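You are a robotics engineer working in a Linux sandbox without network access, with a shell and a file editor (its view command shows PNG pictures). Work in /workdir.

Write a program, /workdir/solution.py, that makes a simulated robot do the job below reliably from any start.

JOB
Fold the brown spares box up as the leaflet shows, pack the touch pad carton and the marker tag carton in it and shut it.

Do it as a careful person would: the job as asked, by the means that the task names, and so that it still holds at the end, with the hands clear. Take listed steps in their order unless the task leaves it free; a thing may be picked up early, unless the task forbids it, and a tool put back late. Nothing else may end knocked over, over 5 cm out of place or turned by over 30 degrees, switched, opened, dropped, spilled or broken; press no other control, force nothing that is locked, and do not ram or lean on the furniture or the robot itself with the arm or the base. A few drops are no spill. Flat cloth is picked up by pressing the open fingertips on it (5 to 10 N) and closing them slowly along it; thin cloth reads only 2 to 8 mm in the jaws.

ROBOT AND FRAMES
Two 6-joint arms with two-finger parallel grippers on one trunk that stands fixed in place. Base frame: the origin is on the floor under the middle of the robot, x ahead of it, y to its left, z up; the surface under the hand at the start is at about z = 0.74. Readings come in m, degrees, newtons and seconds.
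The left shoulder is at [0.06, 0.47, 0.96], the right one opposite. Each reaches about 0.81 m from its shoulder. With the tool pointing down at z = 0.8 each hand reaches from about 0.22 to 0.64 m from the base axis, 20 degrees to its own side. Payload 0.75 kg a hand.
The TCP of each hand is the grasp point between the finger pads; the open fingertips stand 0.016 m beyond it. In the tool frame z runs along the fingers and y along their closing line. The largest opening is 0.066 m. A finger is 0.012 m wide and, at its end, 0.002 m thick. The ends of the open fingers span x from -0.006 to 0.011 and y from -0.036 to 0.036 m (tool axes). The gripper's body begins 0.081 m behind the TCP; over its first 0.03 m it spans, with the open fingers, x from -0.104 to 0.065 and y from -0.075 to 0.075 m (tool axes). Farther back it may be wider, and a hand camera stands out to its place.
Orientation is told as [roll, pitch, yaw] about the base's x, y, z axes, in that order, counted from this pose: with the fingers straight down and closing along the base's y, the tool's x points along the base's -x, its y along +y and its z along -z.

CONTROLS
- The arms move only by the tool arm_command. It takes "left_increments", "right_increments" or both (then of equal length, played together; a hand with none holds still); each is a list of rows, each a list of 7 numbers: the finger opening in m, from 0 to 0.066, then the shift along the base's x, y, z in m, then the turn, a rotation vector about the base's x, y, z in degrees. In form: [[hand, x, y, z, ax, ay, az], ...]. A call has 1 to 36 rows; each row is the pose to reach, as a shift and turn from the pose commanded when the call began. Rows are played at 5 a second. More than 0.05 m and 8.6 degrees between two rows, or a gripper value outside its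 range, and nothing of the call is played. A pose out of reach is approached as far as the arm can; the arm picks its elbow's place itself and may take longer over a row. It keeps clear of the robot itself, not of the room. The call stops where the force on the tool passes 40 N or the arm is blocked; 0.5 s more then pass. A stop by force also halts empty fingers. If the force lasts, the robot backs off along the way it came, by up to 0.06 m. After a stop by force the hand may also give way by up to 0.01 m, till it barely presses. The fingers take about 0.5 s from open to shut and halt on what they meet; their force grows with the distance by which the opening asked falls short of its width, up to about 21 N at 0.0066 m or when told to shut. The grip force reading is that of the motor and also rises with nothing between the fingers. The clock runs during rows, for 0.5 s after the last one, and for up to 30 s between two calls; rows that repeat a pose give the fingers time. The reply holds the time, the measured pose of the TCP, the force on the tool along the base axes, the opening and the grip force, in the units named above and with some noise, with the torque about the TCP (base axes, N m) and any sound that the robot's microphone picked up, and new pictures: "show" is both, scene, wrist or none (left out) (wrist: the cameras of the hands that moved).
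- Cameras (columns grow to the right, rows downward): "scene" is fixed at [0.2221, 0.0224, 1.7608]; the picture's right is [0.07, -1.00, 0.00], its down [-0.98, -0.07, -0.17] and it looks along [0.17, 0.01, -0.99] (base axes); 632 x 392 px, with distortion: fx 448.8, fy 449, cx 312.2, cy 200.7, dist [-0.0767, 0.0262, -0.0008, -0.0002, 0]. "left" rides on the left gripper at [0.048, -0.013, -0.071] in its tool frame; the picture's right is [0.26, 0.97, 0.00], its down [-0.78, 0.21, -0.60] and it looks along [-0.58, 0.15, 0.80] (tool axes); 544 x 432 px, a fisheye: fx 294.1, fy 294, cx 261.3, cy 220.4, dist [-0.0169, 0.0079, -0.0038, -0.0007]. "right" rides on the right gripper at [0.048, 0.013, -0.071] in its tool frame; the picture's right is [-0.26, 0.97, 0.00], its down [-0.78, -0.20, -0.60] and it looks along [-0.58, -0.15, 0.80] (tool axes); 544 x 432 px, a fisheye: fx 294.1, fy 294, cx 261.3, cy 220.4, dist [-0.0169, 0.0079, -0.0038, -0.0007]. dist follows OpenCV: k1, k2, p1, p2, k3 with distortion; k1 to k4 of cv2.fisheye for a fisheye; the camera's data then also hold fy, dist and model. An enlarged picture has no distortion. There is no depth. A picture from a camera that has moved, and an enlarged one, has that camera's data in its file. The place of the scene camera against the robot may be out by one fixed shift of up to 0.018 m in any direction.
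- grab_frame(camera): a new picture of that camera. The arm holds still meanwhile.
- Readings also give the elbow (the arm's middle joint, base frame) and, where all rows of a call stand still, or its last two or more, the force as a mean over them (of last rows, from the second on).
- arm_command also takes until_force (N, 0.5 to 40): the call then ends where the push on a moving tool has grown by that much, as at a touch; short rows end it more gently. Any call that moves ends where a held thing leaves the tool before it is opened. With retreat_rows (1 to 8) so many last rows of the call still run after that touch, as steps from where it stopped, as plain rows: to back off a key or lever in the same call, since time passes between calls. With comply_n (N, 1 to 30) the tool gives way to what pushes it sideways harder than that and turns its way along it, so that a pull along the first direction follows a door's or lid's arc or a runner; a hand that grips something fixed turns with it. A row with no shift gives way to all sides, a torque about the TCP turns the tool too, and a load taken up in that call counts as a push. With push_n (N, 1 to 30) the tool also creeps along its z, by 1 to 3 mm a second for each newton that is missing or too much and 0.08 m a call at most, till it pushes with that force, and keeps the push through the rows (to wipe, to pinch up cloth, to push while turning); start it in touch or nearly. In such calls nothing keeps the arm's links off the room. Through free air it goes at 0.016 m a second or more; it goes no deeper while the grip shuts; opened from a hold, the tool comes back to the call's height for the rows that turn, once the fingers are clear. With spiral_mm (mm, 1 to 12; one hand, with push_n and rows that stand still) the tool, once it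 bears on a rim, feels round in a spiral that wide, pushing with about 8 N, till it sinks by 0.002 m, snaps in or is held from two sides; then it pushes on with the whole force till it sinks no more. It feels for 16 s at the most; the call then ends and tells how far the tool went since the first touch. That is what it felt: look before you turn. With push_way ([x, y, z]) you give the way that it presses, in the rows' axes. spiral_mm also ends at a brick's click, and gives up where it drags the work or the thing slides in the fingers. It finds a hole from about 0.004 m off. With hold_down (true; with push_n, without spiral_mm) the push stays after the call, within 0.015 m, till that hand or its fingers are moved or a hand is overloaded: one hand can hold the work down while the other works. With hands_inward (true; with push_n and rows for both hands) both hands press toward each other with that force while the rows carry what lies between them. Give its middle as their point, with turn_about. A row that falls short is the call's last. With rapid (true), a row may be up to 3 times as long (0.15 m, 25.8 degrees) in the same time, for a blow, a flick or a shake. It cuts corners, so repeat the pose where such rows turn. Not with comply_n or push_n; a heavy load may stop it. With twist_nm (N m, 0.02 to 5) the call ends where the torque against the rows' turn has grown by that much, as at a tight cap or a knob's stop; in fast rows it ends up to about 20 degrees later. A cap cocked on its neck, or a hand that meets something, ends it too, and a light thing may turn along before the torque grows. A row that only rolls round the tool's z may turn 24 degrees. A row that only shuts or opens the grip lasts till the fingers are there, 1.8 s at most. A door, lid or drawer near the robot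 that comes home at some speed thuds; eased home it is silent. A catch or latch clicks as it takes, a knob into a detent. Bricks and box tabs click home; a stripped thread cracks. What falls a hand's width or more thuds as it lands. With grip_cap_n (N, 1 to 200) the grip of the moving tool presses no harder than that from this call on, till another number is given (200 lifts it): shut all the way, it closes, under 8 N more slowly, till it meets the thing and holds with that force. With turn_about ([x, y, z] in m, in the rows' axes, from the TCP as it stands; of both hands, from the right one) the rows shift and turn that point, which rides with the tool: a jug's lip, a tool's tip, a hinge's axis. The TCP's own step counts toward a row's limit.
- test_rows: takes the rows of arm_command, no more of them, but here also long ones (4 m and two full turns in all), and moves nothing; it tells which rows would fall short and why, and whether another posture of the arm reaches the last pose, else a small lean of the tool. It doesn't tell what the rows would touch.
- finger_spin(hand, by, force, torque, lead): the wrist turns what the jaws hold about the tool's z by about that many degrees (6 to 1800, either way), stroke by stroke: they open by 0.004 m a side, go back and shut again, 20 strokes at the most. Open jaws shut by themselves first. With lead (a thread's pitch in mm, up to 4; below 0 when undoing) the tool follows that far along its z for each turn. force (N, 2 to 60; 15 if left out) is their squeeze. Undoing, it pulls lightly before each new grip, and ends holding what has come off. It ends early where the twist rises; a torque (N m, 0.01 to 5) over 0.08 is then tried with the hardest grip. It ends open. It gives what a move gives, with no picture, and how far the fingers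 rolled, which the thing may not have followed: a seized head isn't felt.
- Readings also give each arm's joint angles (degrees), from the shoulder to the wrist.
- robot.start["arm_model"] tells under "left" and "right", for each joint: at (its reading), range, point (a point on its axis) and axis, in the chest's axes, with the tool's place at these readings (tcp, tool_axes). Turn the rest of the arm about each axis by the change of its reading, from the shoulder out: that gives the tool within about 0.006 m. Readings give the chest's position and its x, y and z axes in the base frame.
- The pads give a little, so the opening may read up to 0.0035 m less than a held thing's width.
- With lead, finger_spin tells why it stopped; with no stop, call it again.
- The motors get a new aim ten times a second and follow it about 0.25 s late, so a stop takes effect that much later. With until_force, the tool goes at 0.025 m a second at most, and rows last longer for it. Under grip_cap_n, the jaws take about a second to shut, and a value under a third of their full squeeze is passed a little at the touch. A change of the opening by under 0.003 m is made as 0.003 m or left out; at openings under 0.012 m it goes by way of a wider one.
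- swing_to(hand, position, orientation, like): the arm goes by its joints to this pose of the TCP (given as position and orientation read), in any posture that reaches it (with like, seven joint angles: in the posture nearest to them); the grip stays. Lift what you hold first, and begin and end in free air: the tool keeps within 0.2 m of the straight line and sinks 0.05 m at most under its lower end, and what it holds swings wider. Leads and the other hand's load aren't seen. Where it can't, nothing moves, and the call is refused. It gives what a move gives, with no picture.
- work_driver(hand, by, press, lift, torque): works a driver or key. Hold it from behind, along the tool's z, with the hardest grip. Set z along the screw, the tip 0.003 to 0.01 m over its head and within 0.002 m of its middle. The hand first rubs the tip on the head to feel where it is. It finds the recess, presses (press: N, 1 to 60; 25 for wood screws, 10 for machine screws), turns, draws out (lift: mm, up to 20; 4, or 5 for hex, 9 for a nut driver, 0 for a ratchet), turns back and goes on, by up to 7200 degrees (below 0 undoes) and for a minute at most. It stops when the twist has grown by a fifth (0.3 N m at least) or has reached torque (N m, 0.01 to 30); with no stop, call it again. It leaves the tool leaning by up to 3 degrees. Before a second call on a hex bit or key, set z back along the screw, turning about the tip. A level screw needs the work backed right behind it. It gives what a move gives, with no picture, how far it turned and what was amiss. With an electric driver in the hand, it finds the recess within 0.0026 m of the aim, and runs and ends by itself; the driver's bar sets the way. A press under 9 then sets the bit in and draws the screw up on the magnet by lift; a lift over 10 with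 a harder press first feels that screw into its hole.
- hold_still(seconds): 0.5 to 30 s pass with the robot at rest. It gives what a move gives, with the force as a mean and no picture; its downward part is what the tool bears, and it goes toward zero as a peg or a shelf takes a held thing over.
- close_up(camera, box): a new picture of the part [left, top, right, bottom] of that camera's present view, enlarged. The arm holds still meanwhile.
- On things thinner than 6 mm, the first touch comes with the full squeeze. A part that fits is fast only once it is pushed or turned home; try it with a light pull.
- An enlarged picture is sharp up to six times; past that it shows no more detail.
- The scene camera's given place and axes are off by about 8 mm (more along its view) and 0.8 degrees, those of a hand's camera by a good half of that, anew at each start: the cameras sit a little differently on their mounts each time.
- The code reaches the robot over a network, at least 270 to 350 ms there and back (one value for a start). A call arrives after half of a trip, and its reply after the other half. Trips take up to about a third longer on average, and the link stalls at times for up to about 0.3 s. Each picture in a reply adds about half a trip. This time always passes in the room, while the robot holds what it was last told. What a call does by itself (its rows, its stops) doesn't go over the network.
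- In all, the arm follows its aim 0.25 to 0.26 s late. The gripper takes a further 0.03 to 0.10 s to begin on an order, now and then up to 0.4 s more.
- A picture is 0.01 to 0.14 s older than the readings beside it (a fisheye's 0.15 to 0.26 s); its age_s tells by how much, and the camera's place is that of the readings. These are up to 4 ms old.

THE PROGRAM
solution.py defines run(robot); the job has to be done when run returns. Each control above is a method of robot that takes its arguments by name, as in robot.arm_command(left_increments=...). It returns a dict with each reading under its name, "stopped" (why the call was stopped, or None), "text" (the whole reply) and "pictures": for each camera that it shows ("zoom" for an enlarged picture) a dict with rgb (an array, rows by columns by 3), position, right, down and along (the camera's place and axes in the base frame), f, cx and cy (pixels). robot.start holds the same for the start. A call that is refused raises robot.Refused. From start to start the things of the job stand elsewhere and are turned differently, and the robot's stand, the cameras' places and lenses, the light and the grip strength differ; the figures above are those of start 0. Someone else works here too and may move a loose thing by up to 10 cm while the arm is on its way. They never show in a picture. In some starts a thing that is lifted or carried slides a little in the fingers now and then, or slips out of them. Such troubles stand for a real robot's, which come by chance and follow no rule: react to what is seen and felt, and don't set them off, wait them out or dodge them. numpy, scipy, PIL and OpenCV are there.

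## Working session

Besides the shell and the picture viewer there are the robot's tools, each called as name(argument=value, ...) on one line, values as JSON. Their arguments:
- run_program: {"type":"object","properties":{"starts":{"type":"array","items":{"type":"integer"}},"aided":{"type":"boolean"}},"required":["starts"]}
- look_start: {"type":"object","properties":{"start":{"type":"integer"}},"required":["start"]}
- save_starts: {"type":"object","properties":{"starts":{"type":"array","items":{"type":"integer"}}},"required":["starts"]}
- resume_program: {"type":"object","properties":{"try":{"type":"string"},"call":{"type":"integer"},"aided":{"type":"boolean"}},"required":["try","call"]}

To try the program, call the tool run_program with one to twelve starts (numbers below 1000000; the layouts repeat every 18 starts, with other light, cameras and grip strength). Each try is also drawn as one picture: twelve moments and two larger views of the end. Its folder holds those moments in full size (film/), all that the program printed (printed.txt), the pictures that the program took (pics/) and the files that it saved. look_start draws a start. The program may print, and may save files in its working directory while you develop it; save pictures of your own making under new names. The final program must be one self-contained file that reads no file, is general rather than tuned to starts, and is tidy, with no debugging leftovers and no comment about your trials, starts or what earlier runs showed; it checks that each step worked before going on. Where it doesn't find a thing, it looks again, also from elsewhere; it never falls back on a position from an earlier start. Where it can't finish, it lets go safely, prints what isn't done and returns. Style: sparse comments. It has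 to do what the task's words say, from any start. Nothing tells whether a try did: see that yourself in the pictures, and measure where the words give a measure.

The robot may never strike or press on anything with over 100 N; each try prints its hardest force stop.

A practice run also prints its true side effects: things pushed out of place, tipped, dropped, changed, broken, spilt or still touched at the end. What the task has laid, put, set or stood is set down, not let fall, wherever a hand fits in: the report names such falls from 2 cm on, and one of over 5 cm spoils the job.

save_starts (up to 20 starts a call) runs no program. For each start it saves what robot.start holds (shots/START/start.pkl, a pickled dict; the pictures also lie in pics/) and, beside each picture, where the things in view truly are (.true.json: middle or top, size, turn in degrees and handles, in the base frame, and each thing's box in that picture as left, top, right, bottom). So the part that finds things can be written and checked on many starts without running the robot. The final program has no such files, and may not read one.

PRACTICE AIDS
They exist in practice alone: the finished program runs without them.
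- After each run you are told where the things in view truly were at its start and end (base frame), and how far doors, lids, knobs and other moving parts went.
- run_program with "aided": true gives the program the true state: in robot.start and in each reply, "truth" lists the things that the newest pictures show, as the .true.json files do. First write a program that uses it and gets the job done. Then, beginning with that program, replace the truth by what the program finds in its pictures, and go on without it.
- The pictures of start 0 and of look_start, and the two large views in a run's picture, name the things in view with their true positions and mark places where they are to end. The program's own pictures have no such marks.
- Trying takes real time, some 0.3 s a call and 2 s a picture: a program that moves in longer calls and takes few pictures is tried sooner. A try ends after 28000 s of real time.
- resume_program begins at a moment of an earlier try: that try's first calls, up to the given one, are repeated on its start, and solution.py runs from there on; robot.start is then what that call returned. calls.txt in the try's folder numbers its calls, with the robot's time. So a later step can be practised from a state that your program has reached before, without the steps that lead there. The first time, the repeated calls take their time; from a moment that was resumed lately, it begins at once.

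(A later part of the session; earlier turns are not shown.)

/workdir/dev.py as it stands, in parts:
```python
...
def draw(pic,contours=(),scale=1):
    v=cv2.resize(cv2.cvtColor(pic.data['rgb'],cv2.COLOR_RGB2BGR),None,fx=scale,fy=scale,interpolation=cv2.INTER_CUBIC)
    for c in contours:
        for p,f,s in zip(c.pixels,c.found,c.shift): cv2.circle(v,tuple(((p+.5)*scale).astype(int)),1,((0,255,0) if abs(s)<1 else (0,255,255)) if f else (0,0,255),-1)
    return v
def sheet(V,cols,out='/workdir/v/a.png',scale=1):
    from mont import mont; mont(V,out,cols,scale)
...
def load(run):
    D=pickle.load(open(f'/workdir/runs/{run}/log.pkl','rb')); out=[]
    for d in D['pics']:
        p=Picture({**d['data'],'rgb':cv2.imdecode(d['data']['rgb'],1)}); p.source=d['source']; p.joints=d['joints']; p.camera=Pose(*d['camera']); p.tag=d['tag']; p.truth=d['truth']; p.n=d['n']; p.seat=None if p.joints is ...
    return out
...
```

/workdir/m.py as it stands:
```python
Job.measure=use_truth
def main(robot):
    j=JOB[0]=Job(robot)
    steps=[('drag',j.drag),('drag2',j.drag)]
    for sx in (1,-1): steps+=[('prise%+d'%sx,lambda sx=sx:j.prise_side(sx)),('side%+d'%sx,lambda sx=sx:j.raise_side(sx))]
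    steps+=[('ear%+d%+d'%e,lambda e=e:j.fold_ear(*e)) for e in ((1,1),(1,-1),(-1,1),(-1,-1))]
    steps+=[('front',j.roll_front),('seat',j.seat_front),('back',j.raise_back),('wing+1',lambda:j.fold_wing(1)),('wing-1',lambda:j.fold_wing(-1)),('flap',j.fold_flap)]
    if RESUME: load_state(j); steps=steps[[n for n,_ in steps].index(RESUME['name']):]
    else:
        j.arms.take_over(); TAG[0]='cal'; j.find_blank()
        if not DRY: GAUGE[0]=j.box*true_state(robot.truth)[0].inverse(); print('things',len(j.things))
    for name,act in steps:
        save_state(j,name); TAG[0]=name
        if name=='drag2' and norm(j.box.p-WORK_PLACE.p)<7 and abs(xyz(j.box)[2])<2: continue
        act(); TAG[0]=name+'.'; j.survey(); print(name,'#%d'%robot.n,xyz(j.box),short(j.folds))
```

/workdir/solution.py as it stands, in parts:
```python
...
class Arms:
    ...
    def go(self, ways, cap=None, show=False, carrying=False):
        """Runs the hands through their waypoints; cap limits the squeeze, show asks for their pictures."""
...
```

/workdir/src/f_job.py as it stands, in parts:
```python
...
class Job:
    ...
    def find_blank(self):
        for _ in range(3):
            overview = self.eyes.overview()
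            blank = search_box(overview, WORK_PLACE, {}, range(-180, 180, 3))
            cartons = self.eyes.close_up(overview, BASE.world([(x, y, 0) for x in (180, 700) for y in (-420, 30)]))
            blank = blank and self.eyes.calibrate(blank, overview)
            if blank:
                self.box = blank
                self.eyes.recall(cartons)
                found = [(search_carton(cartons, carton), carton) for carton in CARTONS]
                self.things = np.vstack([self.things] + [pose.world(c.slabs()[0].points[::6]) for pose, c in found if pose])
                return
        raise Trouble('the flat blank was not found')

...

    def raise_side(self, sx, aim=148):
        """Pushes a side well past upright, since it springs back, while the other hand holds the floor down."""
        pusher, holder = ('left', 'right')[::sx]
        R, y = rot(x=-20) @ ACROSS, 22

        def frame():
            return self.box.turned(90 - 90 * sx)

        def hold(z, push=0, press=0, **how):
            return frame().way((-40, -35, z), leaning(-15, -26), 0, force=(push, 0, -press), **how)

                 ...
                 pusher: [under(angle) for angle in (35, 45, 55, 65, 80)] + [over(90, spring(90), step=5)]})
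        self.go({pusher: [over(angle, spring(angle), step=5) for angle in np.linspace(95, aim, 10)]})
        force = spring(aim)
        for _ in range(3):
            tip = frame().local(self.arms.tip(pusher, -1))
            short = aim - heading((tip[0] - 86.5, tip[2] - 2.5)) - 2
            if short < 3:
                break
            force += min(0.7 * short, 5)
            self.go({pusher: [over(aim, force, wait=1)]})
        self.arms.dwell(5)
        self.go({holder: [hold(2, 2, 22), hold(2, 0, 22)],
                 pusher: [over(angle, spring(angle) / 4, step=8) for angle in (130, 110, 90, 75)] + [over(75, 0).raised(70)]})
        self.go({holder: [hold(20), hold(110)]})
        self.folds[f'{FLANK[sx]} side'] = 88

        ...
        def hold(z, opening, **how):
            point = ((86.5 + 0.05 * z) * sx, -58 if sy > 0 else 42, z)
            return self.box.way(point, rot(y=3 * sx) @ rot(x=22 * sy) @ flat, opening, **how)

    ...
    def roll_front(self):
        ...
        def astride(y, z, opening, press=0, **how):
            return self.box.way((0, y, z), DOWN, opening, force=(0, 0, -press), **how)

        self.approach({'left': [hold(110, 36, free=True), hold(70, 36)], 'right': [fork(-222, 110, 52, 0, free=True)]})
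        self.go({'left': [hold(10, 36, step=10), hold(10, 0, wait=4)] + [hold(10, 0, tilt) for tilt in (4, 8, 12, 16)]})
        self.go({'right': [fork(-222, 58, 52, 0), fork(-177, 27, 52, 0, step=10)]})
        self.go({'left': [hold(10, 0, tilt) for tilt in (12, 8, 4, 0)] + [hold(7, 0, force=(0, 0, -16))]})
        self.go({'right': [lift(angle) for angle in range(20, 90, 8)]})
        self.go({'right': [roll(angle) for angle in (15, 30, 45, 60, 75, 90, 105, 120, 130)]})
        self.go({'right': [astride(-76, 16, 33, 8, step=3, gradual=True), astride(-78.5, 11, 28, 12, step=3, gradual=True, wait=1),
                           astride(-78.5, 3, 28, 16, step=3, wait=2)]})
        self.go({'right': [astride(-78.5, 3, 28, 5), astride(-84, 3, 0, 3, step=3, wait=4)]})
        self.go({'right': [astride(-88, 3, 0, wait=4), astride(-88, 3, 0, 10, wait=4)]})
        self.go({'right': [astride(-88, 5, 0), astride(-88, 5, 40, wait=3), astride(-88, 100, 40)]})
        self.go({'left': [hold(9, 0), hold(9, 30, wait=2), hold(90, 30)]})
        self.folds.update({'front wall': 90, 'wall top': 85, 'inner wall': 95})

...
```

```bash
cd /workdir && sed -n '/side+1/,$p' runs/040_start4/trace.txt | cut -c1-190 | sed -n '1,28p;56,76p'; echo; grep -E ' (front|seat)' runs/040_start7/trace.txt | cut -c1-190
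```

```text
#31 t125 side+1 [403.9  32.4   2.7] L[123.4  22.7  59.7] o39.7 F[ 3 -2  3] R[-39.8 -34.1  55.6] o0.0 F[2 1 4] 
#32 t128 side+1 [404.2  32.9   2.4] L[111.1  19.9  11.1] o40.3 F[ 18 -14  -5] R[-39.4 -35.3   5.1] o0.0 F[-6 -9 29] Fs=24
#33 t132 side+1 [404.2  33.2   2.6] L[68.8 20.3 37.8] o40.3 F[ 17 -12  -4] R[-39.4 -35.1   5.1] o0.0 F[-12 -12  28] Fs=90
#34 t134 side+1 [404.2  33.4   2.7] L[39.7 21.1 26.8] o41.2 F[16 -9  7] Fs=140 FF=-10 FB=-10
#35 t136 side+1 [403.3  34.3   3.3] L[37.6 21.3 24.6] o41.5 F[18 -9  9] Fs=145 FF=-22 FB=-22
#36 t137 side+1 [402.7  35.1   3.7] L[36.4 21.5 23.1] o41.8 F[16 -6 10] Fs=148 FF=-30 FB=-30
#37 t143 side+1 [402.1  35.8   4.1] Fs=159 FF=-72 FB=-72
#38 t146 side+1 [402.   35.8   4. ] L[ 78.3  17.7 101.2] o39.7 F[-1  0 -7] R[-38.9 -35.2   5.2] o0.0 F[-3 -4 28] Fs=92 FF=-37 FB=-37
#39 t148 side+1 [400.2  32.3   4. ] R[-37.3 -34.1 109.5] o0.0 F[-1  1 -7] 
#40 t152 side+1. [400.2  32.3   4. ] L[-25.2 172.2 263.7] o65.7 F[ 7 -8  0] R[ -44.  -105.2  215.8] o66.0 F[-10 -10  -4] 
#41 t157 prise-1 [400.2  32.3   4. ] L[-109.2   61.8   62.9] o57.7 F[ 1 -1  4] R[-104.1  -67.4   58.1] o66.0 F[1 2 4] 
#42 t161 prise-1 [401.1  30.7   4. ] L[-110.5   63.8    5.2] o57.3 F[-4 10 23] R[-105.9  -68.9    1.8] o66.0 F[ -6 -10  25] 
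#43 t163 prise-1 [401.   30.6   4. ] R[-103.8  -68.5    1.6] o53.9 F[ -8 -11  25] 
#44 t165 prise-1 [401.1  30.6   4. ] R[-103.4  -68.3    4.3] o53.9 F[-10 -14  26] Ns=7
#45 t167 prise-1 [401.2  30.7   4. ] L[-107.6   63.8    4.9] o51.5 F[-4  6 20] 
#46 t170 prise-1 [402.2  31.7   4.4] R[ -74.  -168.   119.9] o65.7 F[ 9  8 -3] 
#47 t176 prise-1 [402.3  31.5   4.5] L[-100.5   63.8   22.6] o44.6 F[-9 10 22] Ns=56
#48 t179 prise-1 [405.1  29.9   4.8] L[-117.7   65.5  101. ] o61.7 F[  6 -11  -4] Ns=25
#49 t183 prise-1. [405.1  29.9   4.8] L[-30.2 175.1 264.4] o65.7 F[ 1  0 -6] R[ -54.2 -103.7  214.1] o65.7 F[-10 -11  -3] 
#50 t191 side-1 [405.1  29.9   4.8] L[39.9 34.6 56.5] o0.0 F[ 2 -2  4] R[-122.6  -20.9   61. ] o39.7 F[2 2 4] 
#51 t194 side-1 [406.3  29.7   4.4] L[39.8 35.7  4.4] o0.0 F[-5  7 25] R[-108.7  -21.3    7.7] o40.0 F[-10  -8   4] Ns=19
#52 t198 side-1 [406.8  29.6   4.6] L[39.7 35.5  4.5] o0.0 F[-6  8 25] R[-73.3 -17.6  35. ] o40.3 F[-13  -9   0] Ns=79
#53 t201 side-1 [407.1  29.2   4.7] R[-39.1 -18.1  25.9] o40.9 F[-14  -7  13] Ns=139 NF=-6 NB=-6
#54 t202 side-1 [407.1  29.2   4.7] R[-38.1 -18.5  24.3] o40.9 F[-10   0  12] Ns=142 NF=-15 NB=-15
#55 t208 side-1 [407.4  28.9   4.8] Ns=143 NF=-19 NB=-19
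#56 t211 side-1 [407.4  28.9   4.8] L[39.8 35.5  4.6] o0.0 F[-1  3 27] R[-78.2 -20.1 104.3] o39.7 F[ 0  1 -7] Ns=84 NF=-6 NB=-6
#57 t213 side-1 [405.  31.   5.] L[ 40.7  33.8 108.6] o0.0 F[ 0  1 -6] 
#58 t220 side-1. [405.  31.   5.] L[-24.1 171.2 264.7] o66.0 F[10 -9  0] R[ -50.1 -106.6  216.1] o65.7 F[ 0  1 -5] 
#86 t354 ear-1-1. [408.   32.5   5.2] L[-29.7 170.6 265.6] o66.0 F[ 0 -1 -7] R[ -52.8 -108.7  214.8] o66.0 F[-8 -9 -3] 
#87 t359 front [408.   32.5   5.2] L[-86.2  34.5  71.4] o36.0 F[ 2 -2  4] R[  -1.5 -223.2  110.3] o0.0 F[10  1 -5] 
#88 t364 front [406.7  37.6   4.7] L[-86.2  31.2  26.8] o1.9 F[ 5 -8 -4] tilt15 Ns=89 bw=13 lid=2
#89 t367 front [406.6  38.1   4.8] R[   0.1 -184.    26.6] o0.0 F[-7 -3  4] tilt15 
#90 t369 front [407.9  36.1   6.5] L[-85.4  33.9  10.7] o1.9 F[-2  7 20] tilt1 Ns=91 fw=13 wt=7 iw=6
#91 t373 front [408.4  36.4   6.8] R[  -3.9 -121.2   74.5] o45.3 F[-8 -6  3] fw=77
#92 t378 front [408.5  36.2   6.8] R[ -1.9 -74.2  23.9] o40.3 F[-8 -6  5] Fs=90 NF=90 fw=89 wt=98 iw=31
#93 t382 front [408.4  35.5   6.5] R[ -6.9 -78.4   3.2] o27.6 F[-10  -8  16] iw=61
#94 t384 front [409.8  37.1   7.3] R[ -7.2 -86.7   3.6] o8.1 F[12 10  0] Ns=90 fw=90 wt=70 iw=110
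#95 t387 front [409.8  36.5   7.1] R[ -7.2 -86.7   3.5] o8.1 F[9 8 6] 
#96 t390 front [409.1  35.1   6.5] R[ -3.8 -90.   98.8] o40.3 F[ 0  1 -5] NF=88 fw=51 wt=55 iw=63
#97 t393 front [409.2  35.1   6.5] L[-88.2  34.   88.5] o29.8 F[ 0  1 -6] Ns=86
#98 t397 front. [409.2  35.1   6.5] L[-21.7 170.7 264.4] o65.7 F[ 0 -1 -6] R[ -52.3 -107.1  214.9] o66.0 F[13 12  0] 
#99 t401 seat [409.2  35.1   6.5] R[  0.2 -88.7 110.2] o49.9 F[2 2 4] 
#100 t405 seat [409.2  35.    6.5] R[ -1.1 -88.  108.3] o49.9 F[ 1  1 -6] 
#101 t409 seat. [409.2  35.    6.5] L[-20.8 172.9 264.8] o65.7 F[ 4 -5  0] R[ -51.8 -104.6  216.8] o66.0 F[ 0 -1 -6] 
#102 t414 back [409.2  34.9   6.5] L[-22.7 400.1 120. ] o0.0 F[ 3 -1  3] R[ -0.1 -87.5  75.2] o44.0 F[2 2 4] 
#103 t420 back [403.2  81.    6.8] R[   0.5 -139.2   12.9] o2.5 F[12  8 -6] Ns=84 NF=81 fw=9 wt=46 iw=17
#104 t422 back [403.2  81.1   6.8] L[-18.8 272.3  53.4] o0.0 F[2 2 3] 
#105 t425 back [404.2  81.8   6.1] R[   0.8 -138.9    5. ] o2.5 F[-6 -7  9] wt=78
#106 t431 back [404.2  81.7   6.1] L[ -3.8 100.2 159.7] o0.0 F[-8  5  3] 

#88 t351 front [414.4  37.8   2.3] L[-86.4  35.3  71. ] o35.8 F[ 1 -2  4] R[   1.4 -222.4  109.1] o0.0 F[ 9  1 -5] 
#89 t356 front [414.6  43.2   1.4] L[-88.   31.9  26.2] o2.0 F[ 6 -9 -4] tilt15 Ns=89 bw=13 lid=2
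#90 t359 front [414.7  43.7   1.5] R[   1.3 -184.7   26.2] o0.0 F[-7 -4  6] tilt15 
#91 t361 front [417.3  39.6   3.6] L[-87.2  35.4  10.5] o2.0 F[-6 11 21] tilt2 Ns=92 fw=15 wt=8 iw=6
#92 t365 front [418.2  39.7   3.7] R[  -6.1 -119.    74.9] o45.2 F[-9 -7  3] Ns=90 NF=89 fw=80
#93 t370 front [418.9  40.    4. ] R[ -2.9 -75.5  22.9] o40.3 F[-8 -9  7] Fs=90 FF=90 fw=90 wt=98 iw=29
#94 t374 front [419.1  39.9   4. ] R[ -6.3 -81.2   3.8] o27.7 F[-8 -9 14] iw=59
#95 t376 front [420.2  41.2   4.8] R[ -6.4 -90.6   3.9] o8.5 F[4 2 0] wt=71 iw=109
#96 t379 front [419.9  40.4   4.4] R[ -6.2 -90.8   3.9] o8.5 F[6 3 6] 
#97 t382 front [419.9  40.1   4.3] R[ -8.1 -90.   99.7] o40.3 F[ 0 -1 -8] wt=70
#98 t385 front [420.   40.    4.2] L[-90.7  36.8  86.7] o29.9 F[ 0  0 -7] 
#99 t389 front. [420.   40.    4.2] L[-33.3 170.1 264.6] o65.9 F[ 1 -1 -6] R[ -52.5 -108.5  215. ] o66.1 F[14 13  2] 
#100 t393 seat [420.   40.    4.2] R[  1.7 -87.4 110.4] o50.0 F[2 1 4] 
#101 t398 seat [420.5  40.7   4.4] R[ -0.3 -89.9 107.5] o50.0 F[ 0  0 -7] iw=108
#102 t401 seat. [420.5  40.7   4.4] L[-27.3 172.3 265.2] o65.9 F[-6  6 -3] R[ -48.5 -106.7  215.3] o66.1 F[-1 -1 -6] 
```

```bash
cd /workdir && cat > mk.sh <<'E'
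# sh mk.sh [RUN STEP [LAST_STEP]] : build solution.py for development; with RUN STEP, for resume_program
cat src/[a-g]_*.py dbg.py m.py > solution.py
[ -n "$1" ] && python - "$@" <<'P'
import sys,pickle,base64
S=pickle.load(open(f'runs/{sys.argv[1]}/log.pkl','rb'))['states'][sys.argv[2]]; S['name']=sys.argv[2]; S['last']=sys.argv[3] if len(sys.argv)>3 else None
open('solution.py','a').write(f"\nimport base64\nRESUME=pickle.loads(base64.b64decode({base64.b64encode(pickle.dumps(S))!r}))\n"); print('resume',sys.argv[1],'call',S['n'])
P
true
E
python - <<'E'
s=open('/workdir/src/f_job.py').read()
old=s[s.index("        self.go({'right': [astride(-88, 3, 0, wait=4), astride(-88, 3, 0, 10, wait=4)]})"):s.index("        self.go({'left': [hold(9, 0), hold(9, 30, wait=2), hold(90, 30)]})\n        self.folds.update({'front wall'")]
new="""        self.go({'right': [astride(-88, 3, 0, wait=4)]})
        for squeeze in (8, 11, 14):
            self.go({'right': [astride(-86, 4, 14, wait=2), astride(-86, 15, 14, step=4)]})
            self.go({'right': [astride(-88, 15, 0, wait=5)]}, cap=squeeze)
            self.go({'right': [astride(-88, 12, 0, 12), astride(-88, 7, 0, 24, step=2, wait=3), astride(-88, 7, 0)]})
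            if 'click' in self.arms.heard:
                break
        self.go({'right': [astride(-88, 7, 40, wait=3), astride(-88, 100, 40)]})
"""
s=s.replace(old,new)
s=s.replace("def raise_side(self, sx, aim=148)","def raise_side(self, sx, aim=147)").replace("""        for _ in range(3):
            tip = frame()""","""        for _ in range(2):
            tip = frame()""").replace("min(0.7 * short, 5)","min(0.6 * short, 3)")
open('/workdir/src/f_job.py','w').write(s)
s=open('/workdir/m.py').read()
s=s.replace("steps=steps[[n for n,_ in steps].index(RESUME['name']):]","names=[n for n,_ in steps]; steps=steps[names.index(RESUME['name']):names.index(RESUME['last'])+1 if RESUME['last'] else None]")
open('/workdir/m.py','w').write(s)
E
sh mk.sh 040_start4 front front; sed -n 84,88p runs/040_start4/calls.txt | cut -c1-150
```

```text
resume 040_start4 call 86
84 346.6 s arm_command
85 349.5 s arm_command
86 353.8 s arm_command
87 359.4 s arm_command
88 364.4 s arm_command
```

resume_program(try="040_start4", call=86, aided=true)

```text
start 4: the program ran to its end; ended at 416 s after 21 calls; force stops 0; side effects: none; picture: runs/041_start4/film.png
truly, at the start (base frame, m): brown spares box middle [0.466, -0.054, 0.741], turned 3.0 degrees; touch pad carton middle [0.294, -0.288, 0.749], turned -1.0 degrees; brown spares box inside top [0.466, -0.052, 0.743], turned 3.0 degrees; marker tag carton middle [0.435, -0.336, 0.749], turned -111.0 degrees; tennis ball middle [0.367, -0.452, 0.777], turned -96.0 degrees; small black dish middle [0.367, -0.452, 0.75], turned -96.0 degrees; brown spares box left back ear middle [0.351, 0.056, 0.741], turned to 0.0 degrees (shut 90.0, open 0.0); brown spares box left side middle [0.356, -0.059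, 0.741], turned to 0.0 degrees (shut 90.0, open 0.0); brown spares box left lid wing middle [0.355, 0.171, 0.741], turned to 0.0 degrees (shut 90.0, open 0.0); brown spares box inner wall middle [0.474, -0.224, 0.741], turned to 0.0 degrees (shut 90.0, open 0.0); brown spares box back wall middle [0.461, 0.062, 0.741], turned to -0.0 degrees (shut 90.0, open 0.0); brown spares box left front ear middle [0.361, -0.176, 0.741], turned to -0.0 degrees (shut 90.0, open 0.0); brown spares box wall top middle [0.473, -0.197, 0.741], turned to -0.0 degrees (shut 90.0, open 0.0); brown spares box front wall middle [0.471, -0.169, 0.741], turned to -0.0 degrees (shut 90.0, open 0.0); brown spares box lid middle [0.456, 0.172, 0.741], turned to 0.0 degrees (shut 90.0, open 0.0); brown spares box right back ear middle [0.571, 0.066, 0.741], turned to 0.0 degrees (shut 90.0, open 0.0)
truly, at the end (base frame, m): brown spares box middle [0.411, 0.033, 0.741], turned 6.0 degrees; touch pad carton middle [0.294, -0.288, 0.749], turned -1.0 degrees; brown spares box inside top [0.41, 0.035, 0.743], turned 6.0 degrees; marker tag carton middle [0.435, -0.336, 0.749], turned -111.0 degrees; brown spares box wall top middle [0.419, -0.055, 0.79], turned to 81.1 degrees (shut 90.0, open 0.0); brown spares box left front ear middle [0.362, -0.061, 0.766], turned to 89.6 degrees (shut 90.0, open 0.0); brown spares box inner wall middle [0.419, -0.051, 0.767], turned to 97.9 degrees (shut 90.0, open 0.0); brown spares box front wall middle [0.419, -0.058, 0.766], turned to 89.5 degrees (shut 90.0, open 0.0); brown spares box left side middle [0.324, 0.025, 0.766], turned to 89.6 degrees (shut 90.0, open 0.0); brown spares box right side middle [0.497, 0.041, 0.766], turned to 90.0 degrees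 (shut 90.0, open 0.0); brown spares box left back ear middle [0.343, 0.116, 0.766], turned to 87.5 degrees (shut 90.0, open 0.0); brown spares box right back ear middle [0.461, 0.127, 0.765], turned to 88.1 degrees (shut 90.0, open 0.0); brown spares box lid middle [0.389, 0.258, 0.742], turned to -0.1 degrees (shut 90.0, open 0.0); brown spares box back wall middle [0.399, 0.148, 0.742], turned to 0.1 degrees (shut 90.0, open 0.0); brown spares box left lid wing middle [0.288, 0.252, 0.742], turned to 0.5 degrees (shut 90.0, open 0.0); brown spares box right lid wing middle [0.489, 0.271, 0.742], turned to 0.4 degrees (shut 90.0, open 0.0)
truly, parts that move: brown spares box left back ear turns from 90 (shut) to 0 (open) degrees: 0 at the start, -19.2 to 150.1 on the way, 87.5 at the end; brown spares box left side turns from 90 (shut) to 0 (open) degrees: 0 at the start, 0 to 143.1 on the way, 89.6 at the end; brown spares box left lid wing turns from 90 (shut) to 0 (open) degrees: 0 at the start, 0 to 0.6 on the way, 0.5 at the end; brown spares box inner wall turns from 90 (shut) to 0 (open) degrees: 0 at the start, 0 to 110.6 on the way, 97.9 at the end; brown spares box back wall turns from 90 (shut) to 0 (open) degrees: -0 at the start, -0 to 12.2 on the way, 0.1 at the end; brown spares box left front ear turns from 90 (shut) to 0 (open) degrees: -0 at the start, -19.2 to 151.1 on the way, 89.6 at the end; brown spares box wall top turns from 90 (shut) to 0 (open) degrees: -0 at the start, -0 to 97.8 on the way, 81.1 at the end; brown spares box front wall turns from 90 (shut) to 0 (open) degrees: -0 at the start, -0 to 90 on the way, 89.5 at the end
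  #104 ['heard: click, click']
front #107 [408.6  31.2   5.6] Ns=90 Fs=90 NF=90 FF=90 NB=88 FB=88 fw=90 wt=81 iw=98
```

```bash
cd /workdir && cat $(ls -d runs/* | tail -1)/trace.txt | cut -c1-170
```

```text
#87 t359 front [408.   32.5   5.2] L[-87.3  35.   71.2] o36.0 F[ 1 -1  4] R[  -1.2 -223.   110.3] o0.0 F[10  2 -6] Ns=84 Fs=87 NF=88 FF=89 NB=88 FB=88
#88 t364 front [406.3  36.6   4.4] L[-86.3  31.8  26.3] o1.9 F[ 5 -8 -4] tilt15 Ns=89 bw=12 lid=3
#89 t367 front [406.8  37.4   4.7] R[   0.3 -183.1   26.3] o0.0 F[-8 -3  5] tilt15 
#90 t369 front [407.4  35.    6.5] L[-85.5  35.4   9.4] o1.9 F[-6 10 19] tilt1 Ns=91 fw=13 wt=7 iw=6
#91 t373 front [408.2  35.4   6.8] R[  -3.6 -120.    74.5] o45.3 F[-8 -5  4] fw=77
#92 t378 front [408.3  35.3   6.8] R[ -1.2 -73.5  24. ] o38.1 F[-8 -7  6] Fs=90 NF=90 fw=89 wt=98 iw=31
#93 t381 front [408.2  34.8   6.7] R[ -7.1 -78.1   3.1] o28.8 F[-11  -8  16] iw=60
#94 t384 front [410.1  36.5   7.6] R[ -6.9 -86.8   3.6] o8.1 F[12 11 -1] Ns=90 wt=70 iw=110
#95 t386 front [409.9  35.9   7.3] R[ -7.1 -86.7   3.5] o8.1 F[14 13 -6] 
#96 t388 front [408.2  32.8   5.9] R[ -7.  -84.9   9.9] o14.3 F[ 1  1 -7] tilt1 iw=104
#97 t390 front [408.3  32.8   5.9] R[ -6.7 -84.7  11. ] o13.0 F[14 15 -1] tilt1 
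#98 t392 front [408.7  32.3   5.9] R[ -6.6 -84.4   3.5] o13.3 F[-13  -9   2] 
#99 t394 front [408.1  33.4   6.4] R[ -5.  -84.5   9. ] o13.0 F[ 12  11 -12] tilt4 Ns=92
#100 t396 front [407.4  32.6   6.1] R[ -5.  -86.4   9.9] o8.7 F[15 14 -4] tilt4 iw=110
#101 t399 front [409.   32.2   6. ] R[ -6.1 -86.5   3.5] o8.7 F[-14 -12   2] Ns=90
#102 t401 front [409.1  32.3   6.2] R[ -0.1 -84.4  15.2] o13.9 F[10 10 -7] wt=74 iw=104
#103 t403 front [408.9  32.2   6. ] R[ -0.1 -86.8  15.9] o8.7 F[14 13  0] wt=76
#104 t406 front [408.6  31.2   5.6] R[ -0.4 -86.8   5.7] o8.7 F[2 1 4] wt=82 iw=99
#105 t409 front [408.6  31.2   5.6] R[ -1.8 -85.8  98.7] o39.7 F[ 1  0 -7] 
#106 t412 front [408.6  31.2   5.6] L[-87.2  37.4  87.9] o29.8 F[ 0  0 -7] 
#107 t416 front. [408.6  31.2   5.6] L[-23.7 174.3 265. ] o65.7 F[ 1 -2 -6] R[ -50.9 -103.7  214.7] o65.7 F[13 12  1] 
```

```bash
cd /workdir && python - <<'E'
s=open('/workdir/src/f_job.py').read()
old=s[s.index("        self.go({'right': [astride(-76, 16, 33, 8"):s.index("        self.go({'left': [hold(9, 0), hold(9, 30, wait=2), hold(90, 30)]})\n        self.folds.update({'front wall'")]
new="""        self.go({'right': [astride(-76, 17, 33, 6, step=3, gradual=True), astride(-78.5, 13, 28, 6, step=3, gradual=True, wait=1)]})
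        self.go({'right': [astride(-84, 13, 0, 2, step=3, wait=4)]})
        self.go({'right': [astride(-88, 13, 0, wait=4)]})
        self.go({'right': [astride(-88, 11, 0, 12), astride(-88, 6, 0, 24, step=2, wait=3), astride(-88, 6, 0)]}, cap=13)
        self.go({'right': [astride(-88, 7, 40, wait=3), astride(-88, 100, 40)]})
"""
s=s.replace(old,new)
open('/workdir/src/f_job.py','w').write(s)
E
sh mk.sh 040_start4 front front
```

```text
resume 040_start4 call 86
```

resume_program(try="040_start4", call=86, aided=true)

```text
start 4: the program ran to its end; ended at 397 s after 13 calls; force stops 0; side effects: none; picture: runs/042_start4/film.png
truly, at the start (base frame, m): brown spares box middle [0.466, -0.054, 0.741], turned 3.0 degrees; touch pad carton middle [0.294, -0.288, 0.749], turned -1.0 degrees; brown spares box inside top [0.466, -0.052, 0.743], turned 3.0 degrees; marker tag carton middle [0.435, -0.336, 0.749], turned -111.0 degrees; tennis ball middle [0.367, -0.452, 0.777], turned -96.0 degrees; small black dish middle [0.367, -0.452, 0.75], turned -96.0 degrees; brown spares box left back ear middle [0.351, 0.056, 0.741], turned to 0.0 degrees (shut 90.0, open 0.0); brown spares box left side middle [0.356, -0.059, 0.741], turned to 0.0 degrees (shut 90.0, open 0.0); brown spares box left lid wing middle [0.355, 0.171, 0.741], turned to 0.0 degrees (shut 90.0, open 0.0); brown spares box inner wall middle [0.474, -0.224, 0.741], turned to 0.0 degrees (shut 90.0, open 0.0); brown spares box back wall middle [0.461, 0.062, 0.741], turned to -0.0 degrees (shut 90.0, open 0.0); brown spares box left front ear middle [0.361, -0.176, 0.741], turned to -0.0 degrees (shut 90.0, open 0.0); brown spares box wall top middle [0.473, -0.197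, 0.741], turned to -0.0 degrees (shut 90.0, open 0.0); brown spares box front wall middle [0.471, -0.169, 0.741], turned to -0.0 degrees (shut 90.0, open 0.0); brown spares box lid middle [0.456, 0.172, 0.741], turned to 0.0 degrees (shut 90.0, open 0.0); brown spares box right back ear middle [0.571, 0.066, 0.741], turned to 0.0 degrees (shut 90.0, open 0.0)
truly, at the end (base frame, m): brown spares box middle [0.411, 0.037, 0.741], turned 7.0 degrees; touch pad carton middle [0.294, -0.288, 0.749], turned -1.0 degrees; brown spares box inside top [0.411, 0.038, 0.743], turned 7.0 degrees; marker tag carton middle [0.435, -0.336, 0.749], turned -111.0 degrees; brown spares box wall top middle [0.421, -0.051, 0.79], turned to 79.9 degrees (shut 90.0, open 0.0); brown spares box left front ear middle [0.364, -0.058, 0.765], turned to 89.6 degrees (shut 90.0, open 0.0); brown spares box inner wall middle [0.421, -0.047, 0.767], turned to 99.1 degrees (shut 90.0, open 0.0); brown spares box front wall middle [0.421, -0.054, 0.766], turned to 89.5 degrees (shut 90.0, open 0.0); brown spares box left side middle [0.325, 0.027, 0.766], turned to 90.1 degrees (shut 90.0, open 0.0); brown spares box right side middle [0.497, 0.047, 0.766], turned to 90.0 degrees (shut 90.0, open 0.0); brown spares box left back ear middle [0.341, 0.119, 0.765], turned to 87.6 degrees (shut 90.0, open 0.0); brown spares box right back ear middle [0.459, 0.132, 0.765], turned to 88.2 degrees (shut 90.0, open 0.0); brown spares box lid middle [0.384, 0.261, 0.742], turned to -0.2 degrees (shut 90.0, open 0.0); brown spares box back wall middle [0.397, 0.152, 0.742], turned to 0.1 degrees (shut 90.0, open 0.0); brown spares box left lid wing middle [0.284, 0.253, 0.742], turned to 0.5 degrees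 (shut 90.0, open 0.0); brown spares box right lid wing middle [0.484, 0.276, 0.742], turned to 0.4 degrees (shut 90.0, open 0.0)
truly, parts that move: brown spares box left back ear turns from 90 (shut) to 0 (open) degrees: 0 at the start, 0 to 87.8 on the way, 87.6 at the end; brown spares box left side turns from 90 (shut) to 0 (open) degrees: 0 at the start, 0 to 90.8 on the way, 90.1 at the end; brown spares box left lid wing turns from 90 (shut) to 0 (open) degrees: 0 at the start, 0 to 0.5 on the way, 0.5 at the end; brown spares box inner wall turns from 90 (shut) to 0 (open) degrees: 0 at the start, 0 to 109.4 on the way, 99.1 at the end; brown spares box back wall turns from 90 (shut) to 0 (open) degrees: -0 at the start, -0 to 12.4 on the way, 0.1 at the end; brown spares box left front ear turns from 90 (shut) to 0 (open) degrees: -0 at the start, -0 to 89.6 on the way, 89.6 at the end; brown spares box wall top turns from 90 (shut) to 0 (open) degrees: -0 at the start, -0 to 98 on the way, 79.9 at the end; brown spares box front wall turns from 90 (shut) to 0 (open) degrees: -0 at the start, -0 to 90 on the way, 89.5 at the end
  #96 ['heard: click, click']
front #99 [408.7  35.1   6.9] Ns=90 Fs=90 NF=90 FF=90 NB=88 FB=88 fw=90 wt=80 iw=99
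```

```bash
cd /workdir && cat $(ls -d runs/* | tail -1)/trace.txt | cut -c1-170 | tail -n +6
```

```text
#92 t378 front [408.1  35.5   6.7] R[ -1.8 -72.6  22.8] o40.3 F[-8 -7  6] Fs=90 NF=90 fw=90 wt=98 iw=30
#93 t380 front [408.1  35.3   6.7] R[ -4.4 -78.3  11.8] o26.7 F[1 2 6] iw=58
#94 t383 front [408.6  35.6   6.9] R[ -4.5 -86.6  12.7] o8.4 F[13 11  1] wt=71 iw=109
#95 t384 front [408.6  35.2   6.8] R[ -4.5 -86.5  12.8] o8.4 F[11 11 -4] 
#96 t387 front [408.7  35.1   6.9] R[ -4.2 -86.8  11.5] o8.4 F[-9 -7 15] wt=80 iw=100
#97 t390 front [408.7  35.1   6.9] R[ -3.5 -89.7 100.2] o40.3 F[ 0  1 -6] iw=99
#98 t393 front [408.7  35.1   6.9] L[-87.4  34.7  88.4] o29.8 F[ 0  0 -7] 
#99 t397 front. [408.7  35.1   6.9] L[-20.4 171.6 266.3] o65.7 F[ 0  0 -6] R[ -53.3 -106.9  214.5] o66.0 F[13 12  0] 
```

```bash
cd /workdir && cat runs/037_start0/printed.txt | cut -c1-220 | tail -30; ls runs/037_start0 runs/037_start0/film | head -40; grep -n "def grip_front" -A3 st3.py st2.py ctl1.py | head
```

```text
upright #5 t535 L e[ 1.   2.7 -0.1] F[-5  5  5] o56.2/0 | 428 33 4.2 Lw=86 Rw=84 bw=87 lid=5
lid38 #6 t538 L e[ 0.3  1.  -1.7] F[ 1  3 -4] o56.2/0 | 428 33 4.3 Lw=86 Rw=84 bw=91 lid=38
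lid46 #7 t539 L e[ 0.2  2.5 -0.6] F[ 1  3 -2] o56.4/0 | 428 33 4.2 Lw=86 Rw=85 bw=90 fl=43 lid=44
lid54 #8 t541 L e[ 0.3  1.9 -1.2] F[-5  7  5] o56.2/0 | 428 33 4.2 Lw=86 Rw=87 bw=90 fl=43 lid=53
lid62 #9 t542 L e[ 0.2  1.6 -1.6] F[-7  8  6] o56.4/0 | 428 33 4.2 Lw=87 Rw=87 bw=90 fl=43 lid=62
backed #11 t545 L e[-0.6  0.8 -1.8] F[-1  2  0] o56.4/0 | 428 33 4.3 Lw=87 Rw=87 bw=90 fl=43 lid=63
fork #12 t549 R e[-0.1 -2.1 -0.8] F[-7 -5  3] o24.4/0 | 428 33 4.3 Lw=87 Rw=87 bw=90 fl=46 lid=62
tuck25,75 #13 t551 L e[-2.3 -2.7 -1.5] F[ 5  2 -2] o56.8/1 R e[-0.9  2.2  1.3] F[-9 -9  4] o24.6/0 | 428 33 4.2 Lw=87 Rw=87 bw=89 fl=72 lid=66
tuck20,103 #14 t553 L e[-2.9 -1.5 -1.9] F[ 8  1 -2] o56.8/2 R e[1.5 0.  3.2] F[ -9 -14   7] o28.4/1 | 428 33 4.0 Lw=87 Rw=87 bw=86 fl=87 lid=78
tuck14,103 #15 t555 L e[-3.4 -1.1 -2. ] F[-2  6 -3] o57.2/2 R e[-1.9  3.7  3.4] F[ 3 -4  5] o28.4/2 | 427 33 4.2 Lw=87 Rw=87 bw=86 fl=101 lid=78
tuck8,103 #16 t557 L e[-3.5 -2.1 -1.2] F[-2  6 -3] o57.4/2 R e[-3.5  4.4  3. ] F[-8 -9  5] o28.8/2 | 426 33 3.8 Lw=87 Rw=87 bw=86 fl=107 lid=84
left in #17 t559 | 427 28 4.2 Lw=87 Rw=88 bw=87 fl=91 lid=85
pressed #18 t564 R e[-1.2 -2.6 -6.4] F[5 3 7] o0.0/17 | 427 28 4.2 Lw=88 Rw=88 bw=89 fl=86 lid=94
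shut #19 t566 | 427 28 4.2 LB=91 LF=90 Lw=88 RB=91 Rs=90 Rw=88 bw=89 fl=86 fw=90 iw=98 lid=94 wt=81
end #21 t581 | 427 28 4.2 LB=91 LF=90 RB=91 bw=89 fw=90 iw=98 wt=81
runs/037_start0:
calls.txt
film
film.png
log.pkl
pics
printed.txt
solution.py

runs/037_start0/film:
00_485s.png
01_485s.png
02_515s.png
03_515s.png
04_515s.png
05_543s.png
06_543s.png
07_581s.png
08_581s.png
09_581s.png
10_581s.png
11_581s.png
st3.py:1:def grip_front(P,z,op,a=0,**k):
st3.py-2-    T=rv([a,0,0]); c=A(0,-93,0); return P(c+T@(A(0,-88.2,z)-c),T,op,**k) if 0 else P(c+T@(A(0,-88.2,z)-c),T@R0,op,**k)
st3.py-3-def back(g):
st3.py-4-    P=g.box(); hold=lambda *a,**k:grip_front(P,*a,**k); RL=rv([-58,0,0])@R0
```

```bash
cd /workdir && python - <<'E'
from dev import *
P=load('040_start7'); print([(p.tag,p.source) for p in P][:24])
Q=load('040_start4')
V=[]
for L in (P,Q):
    for p in L[:2]:
        v=draw(p); m=v.copy(); m[p.table]//=4; V+=[v,m]
os.system('rm -f v/a.png'); sheet(V,4,scale=0.7)
E
```

```text
[('cal', 'scene'), ('cal', 'scene'), ('cal', 'scene'), ('cal', 'left'), ('cal', 'right'), ('cal', 'left'), ('cal', 'right'), ('cal', 'left'), ('cal', 'right'), ('cal', 'left'), ('cal', 'right'), ('cal', 'left'), ('cal', 'right'), ('cal', 'left'), ('cal', 'right'), ('cal', 'left'), ('cal', 'right'), ('cal', 'left'), ('cal', 'right'), ('drag', 'left'), ('drag', 'right'), ('drag.', 'left'), ('drag.', 'right'), ('drag2', 'left')]
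```

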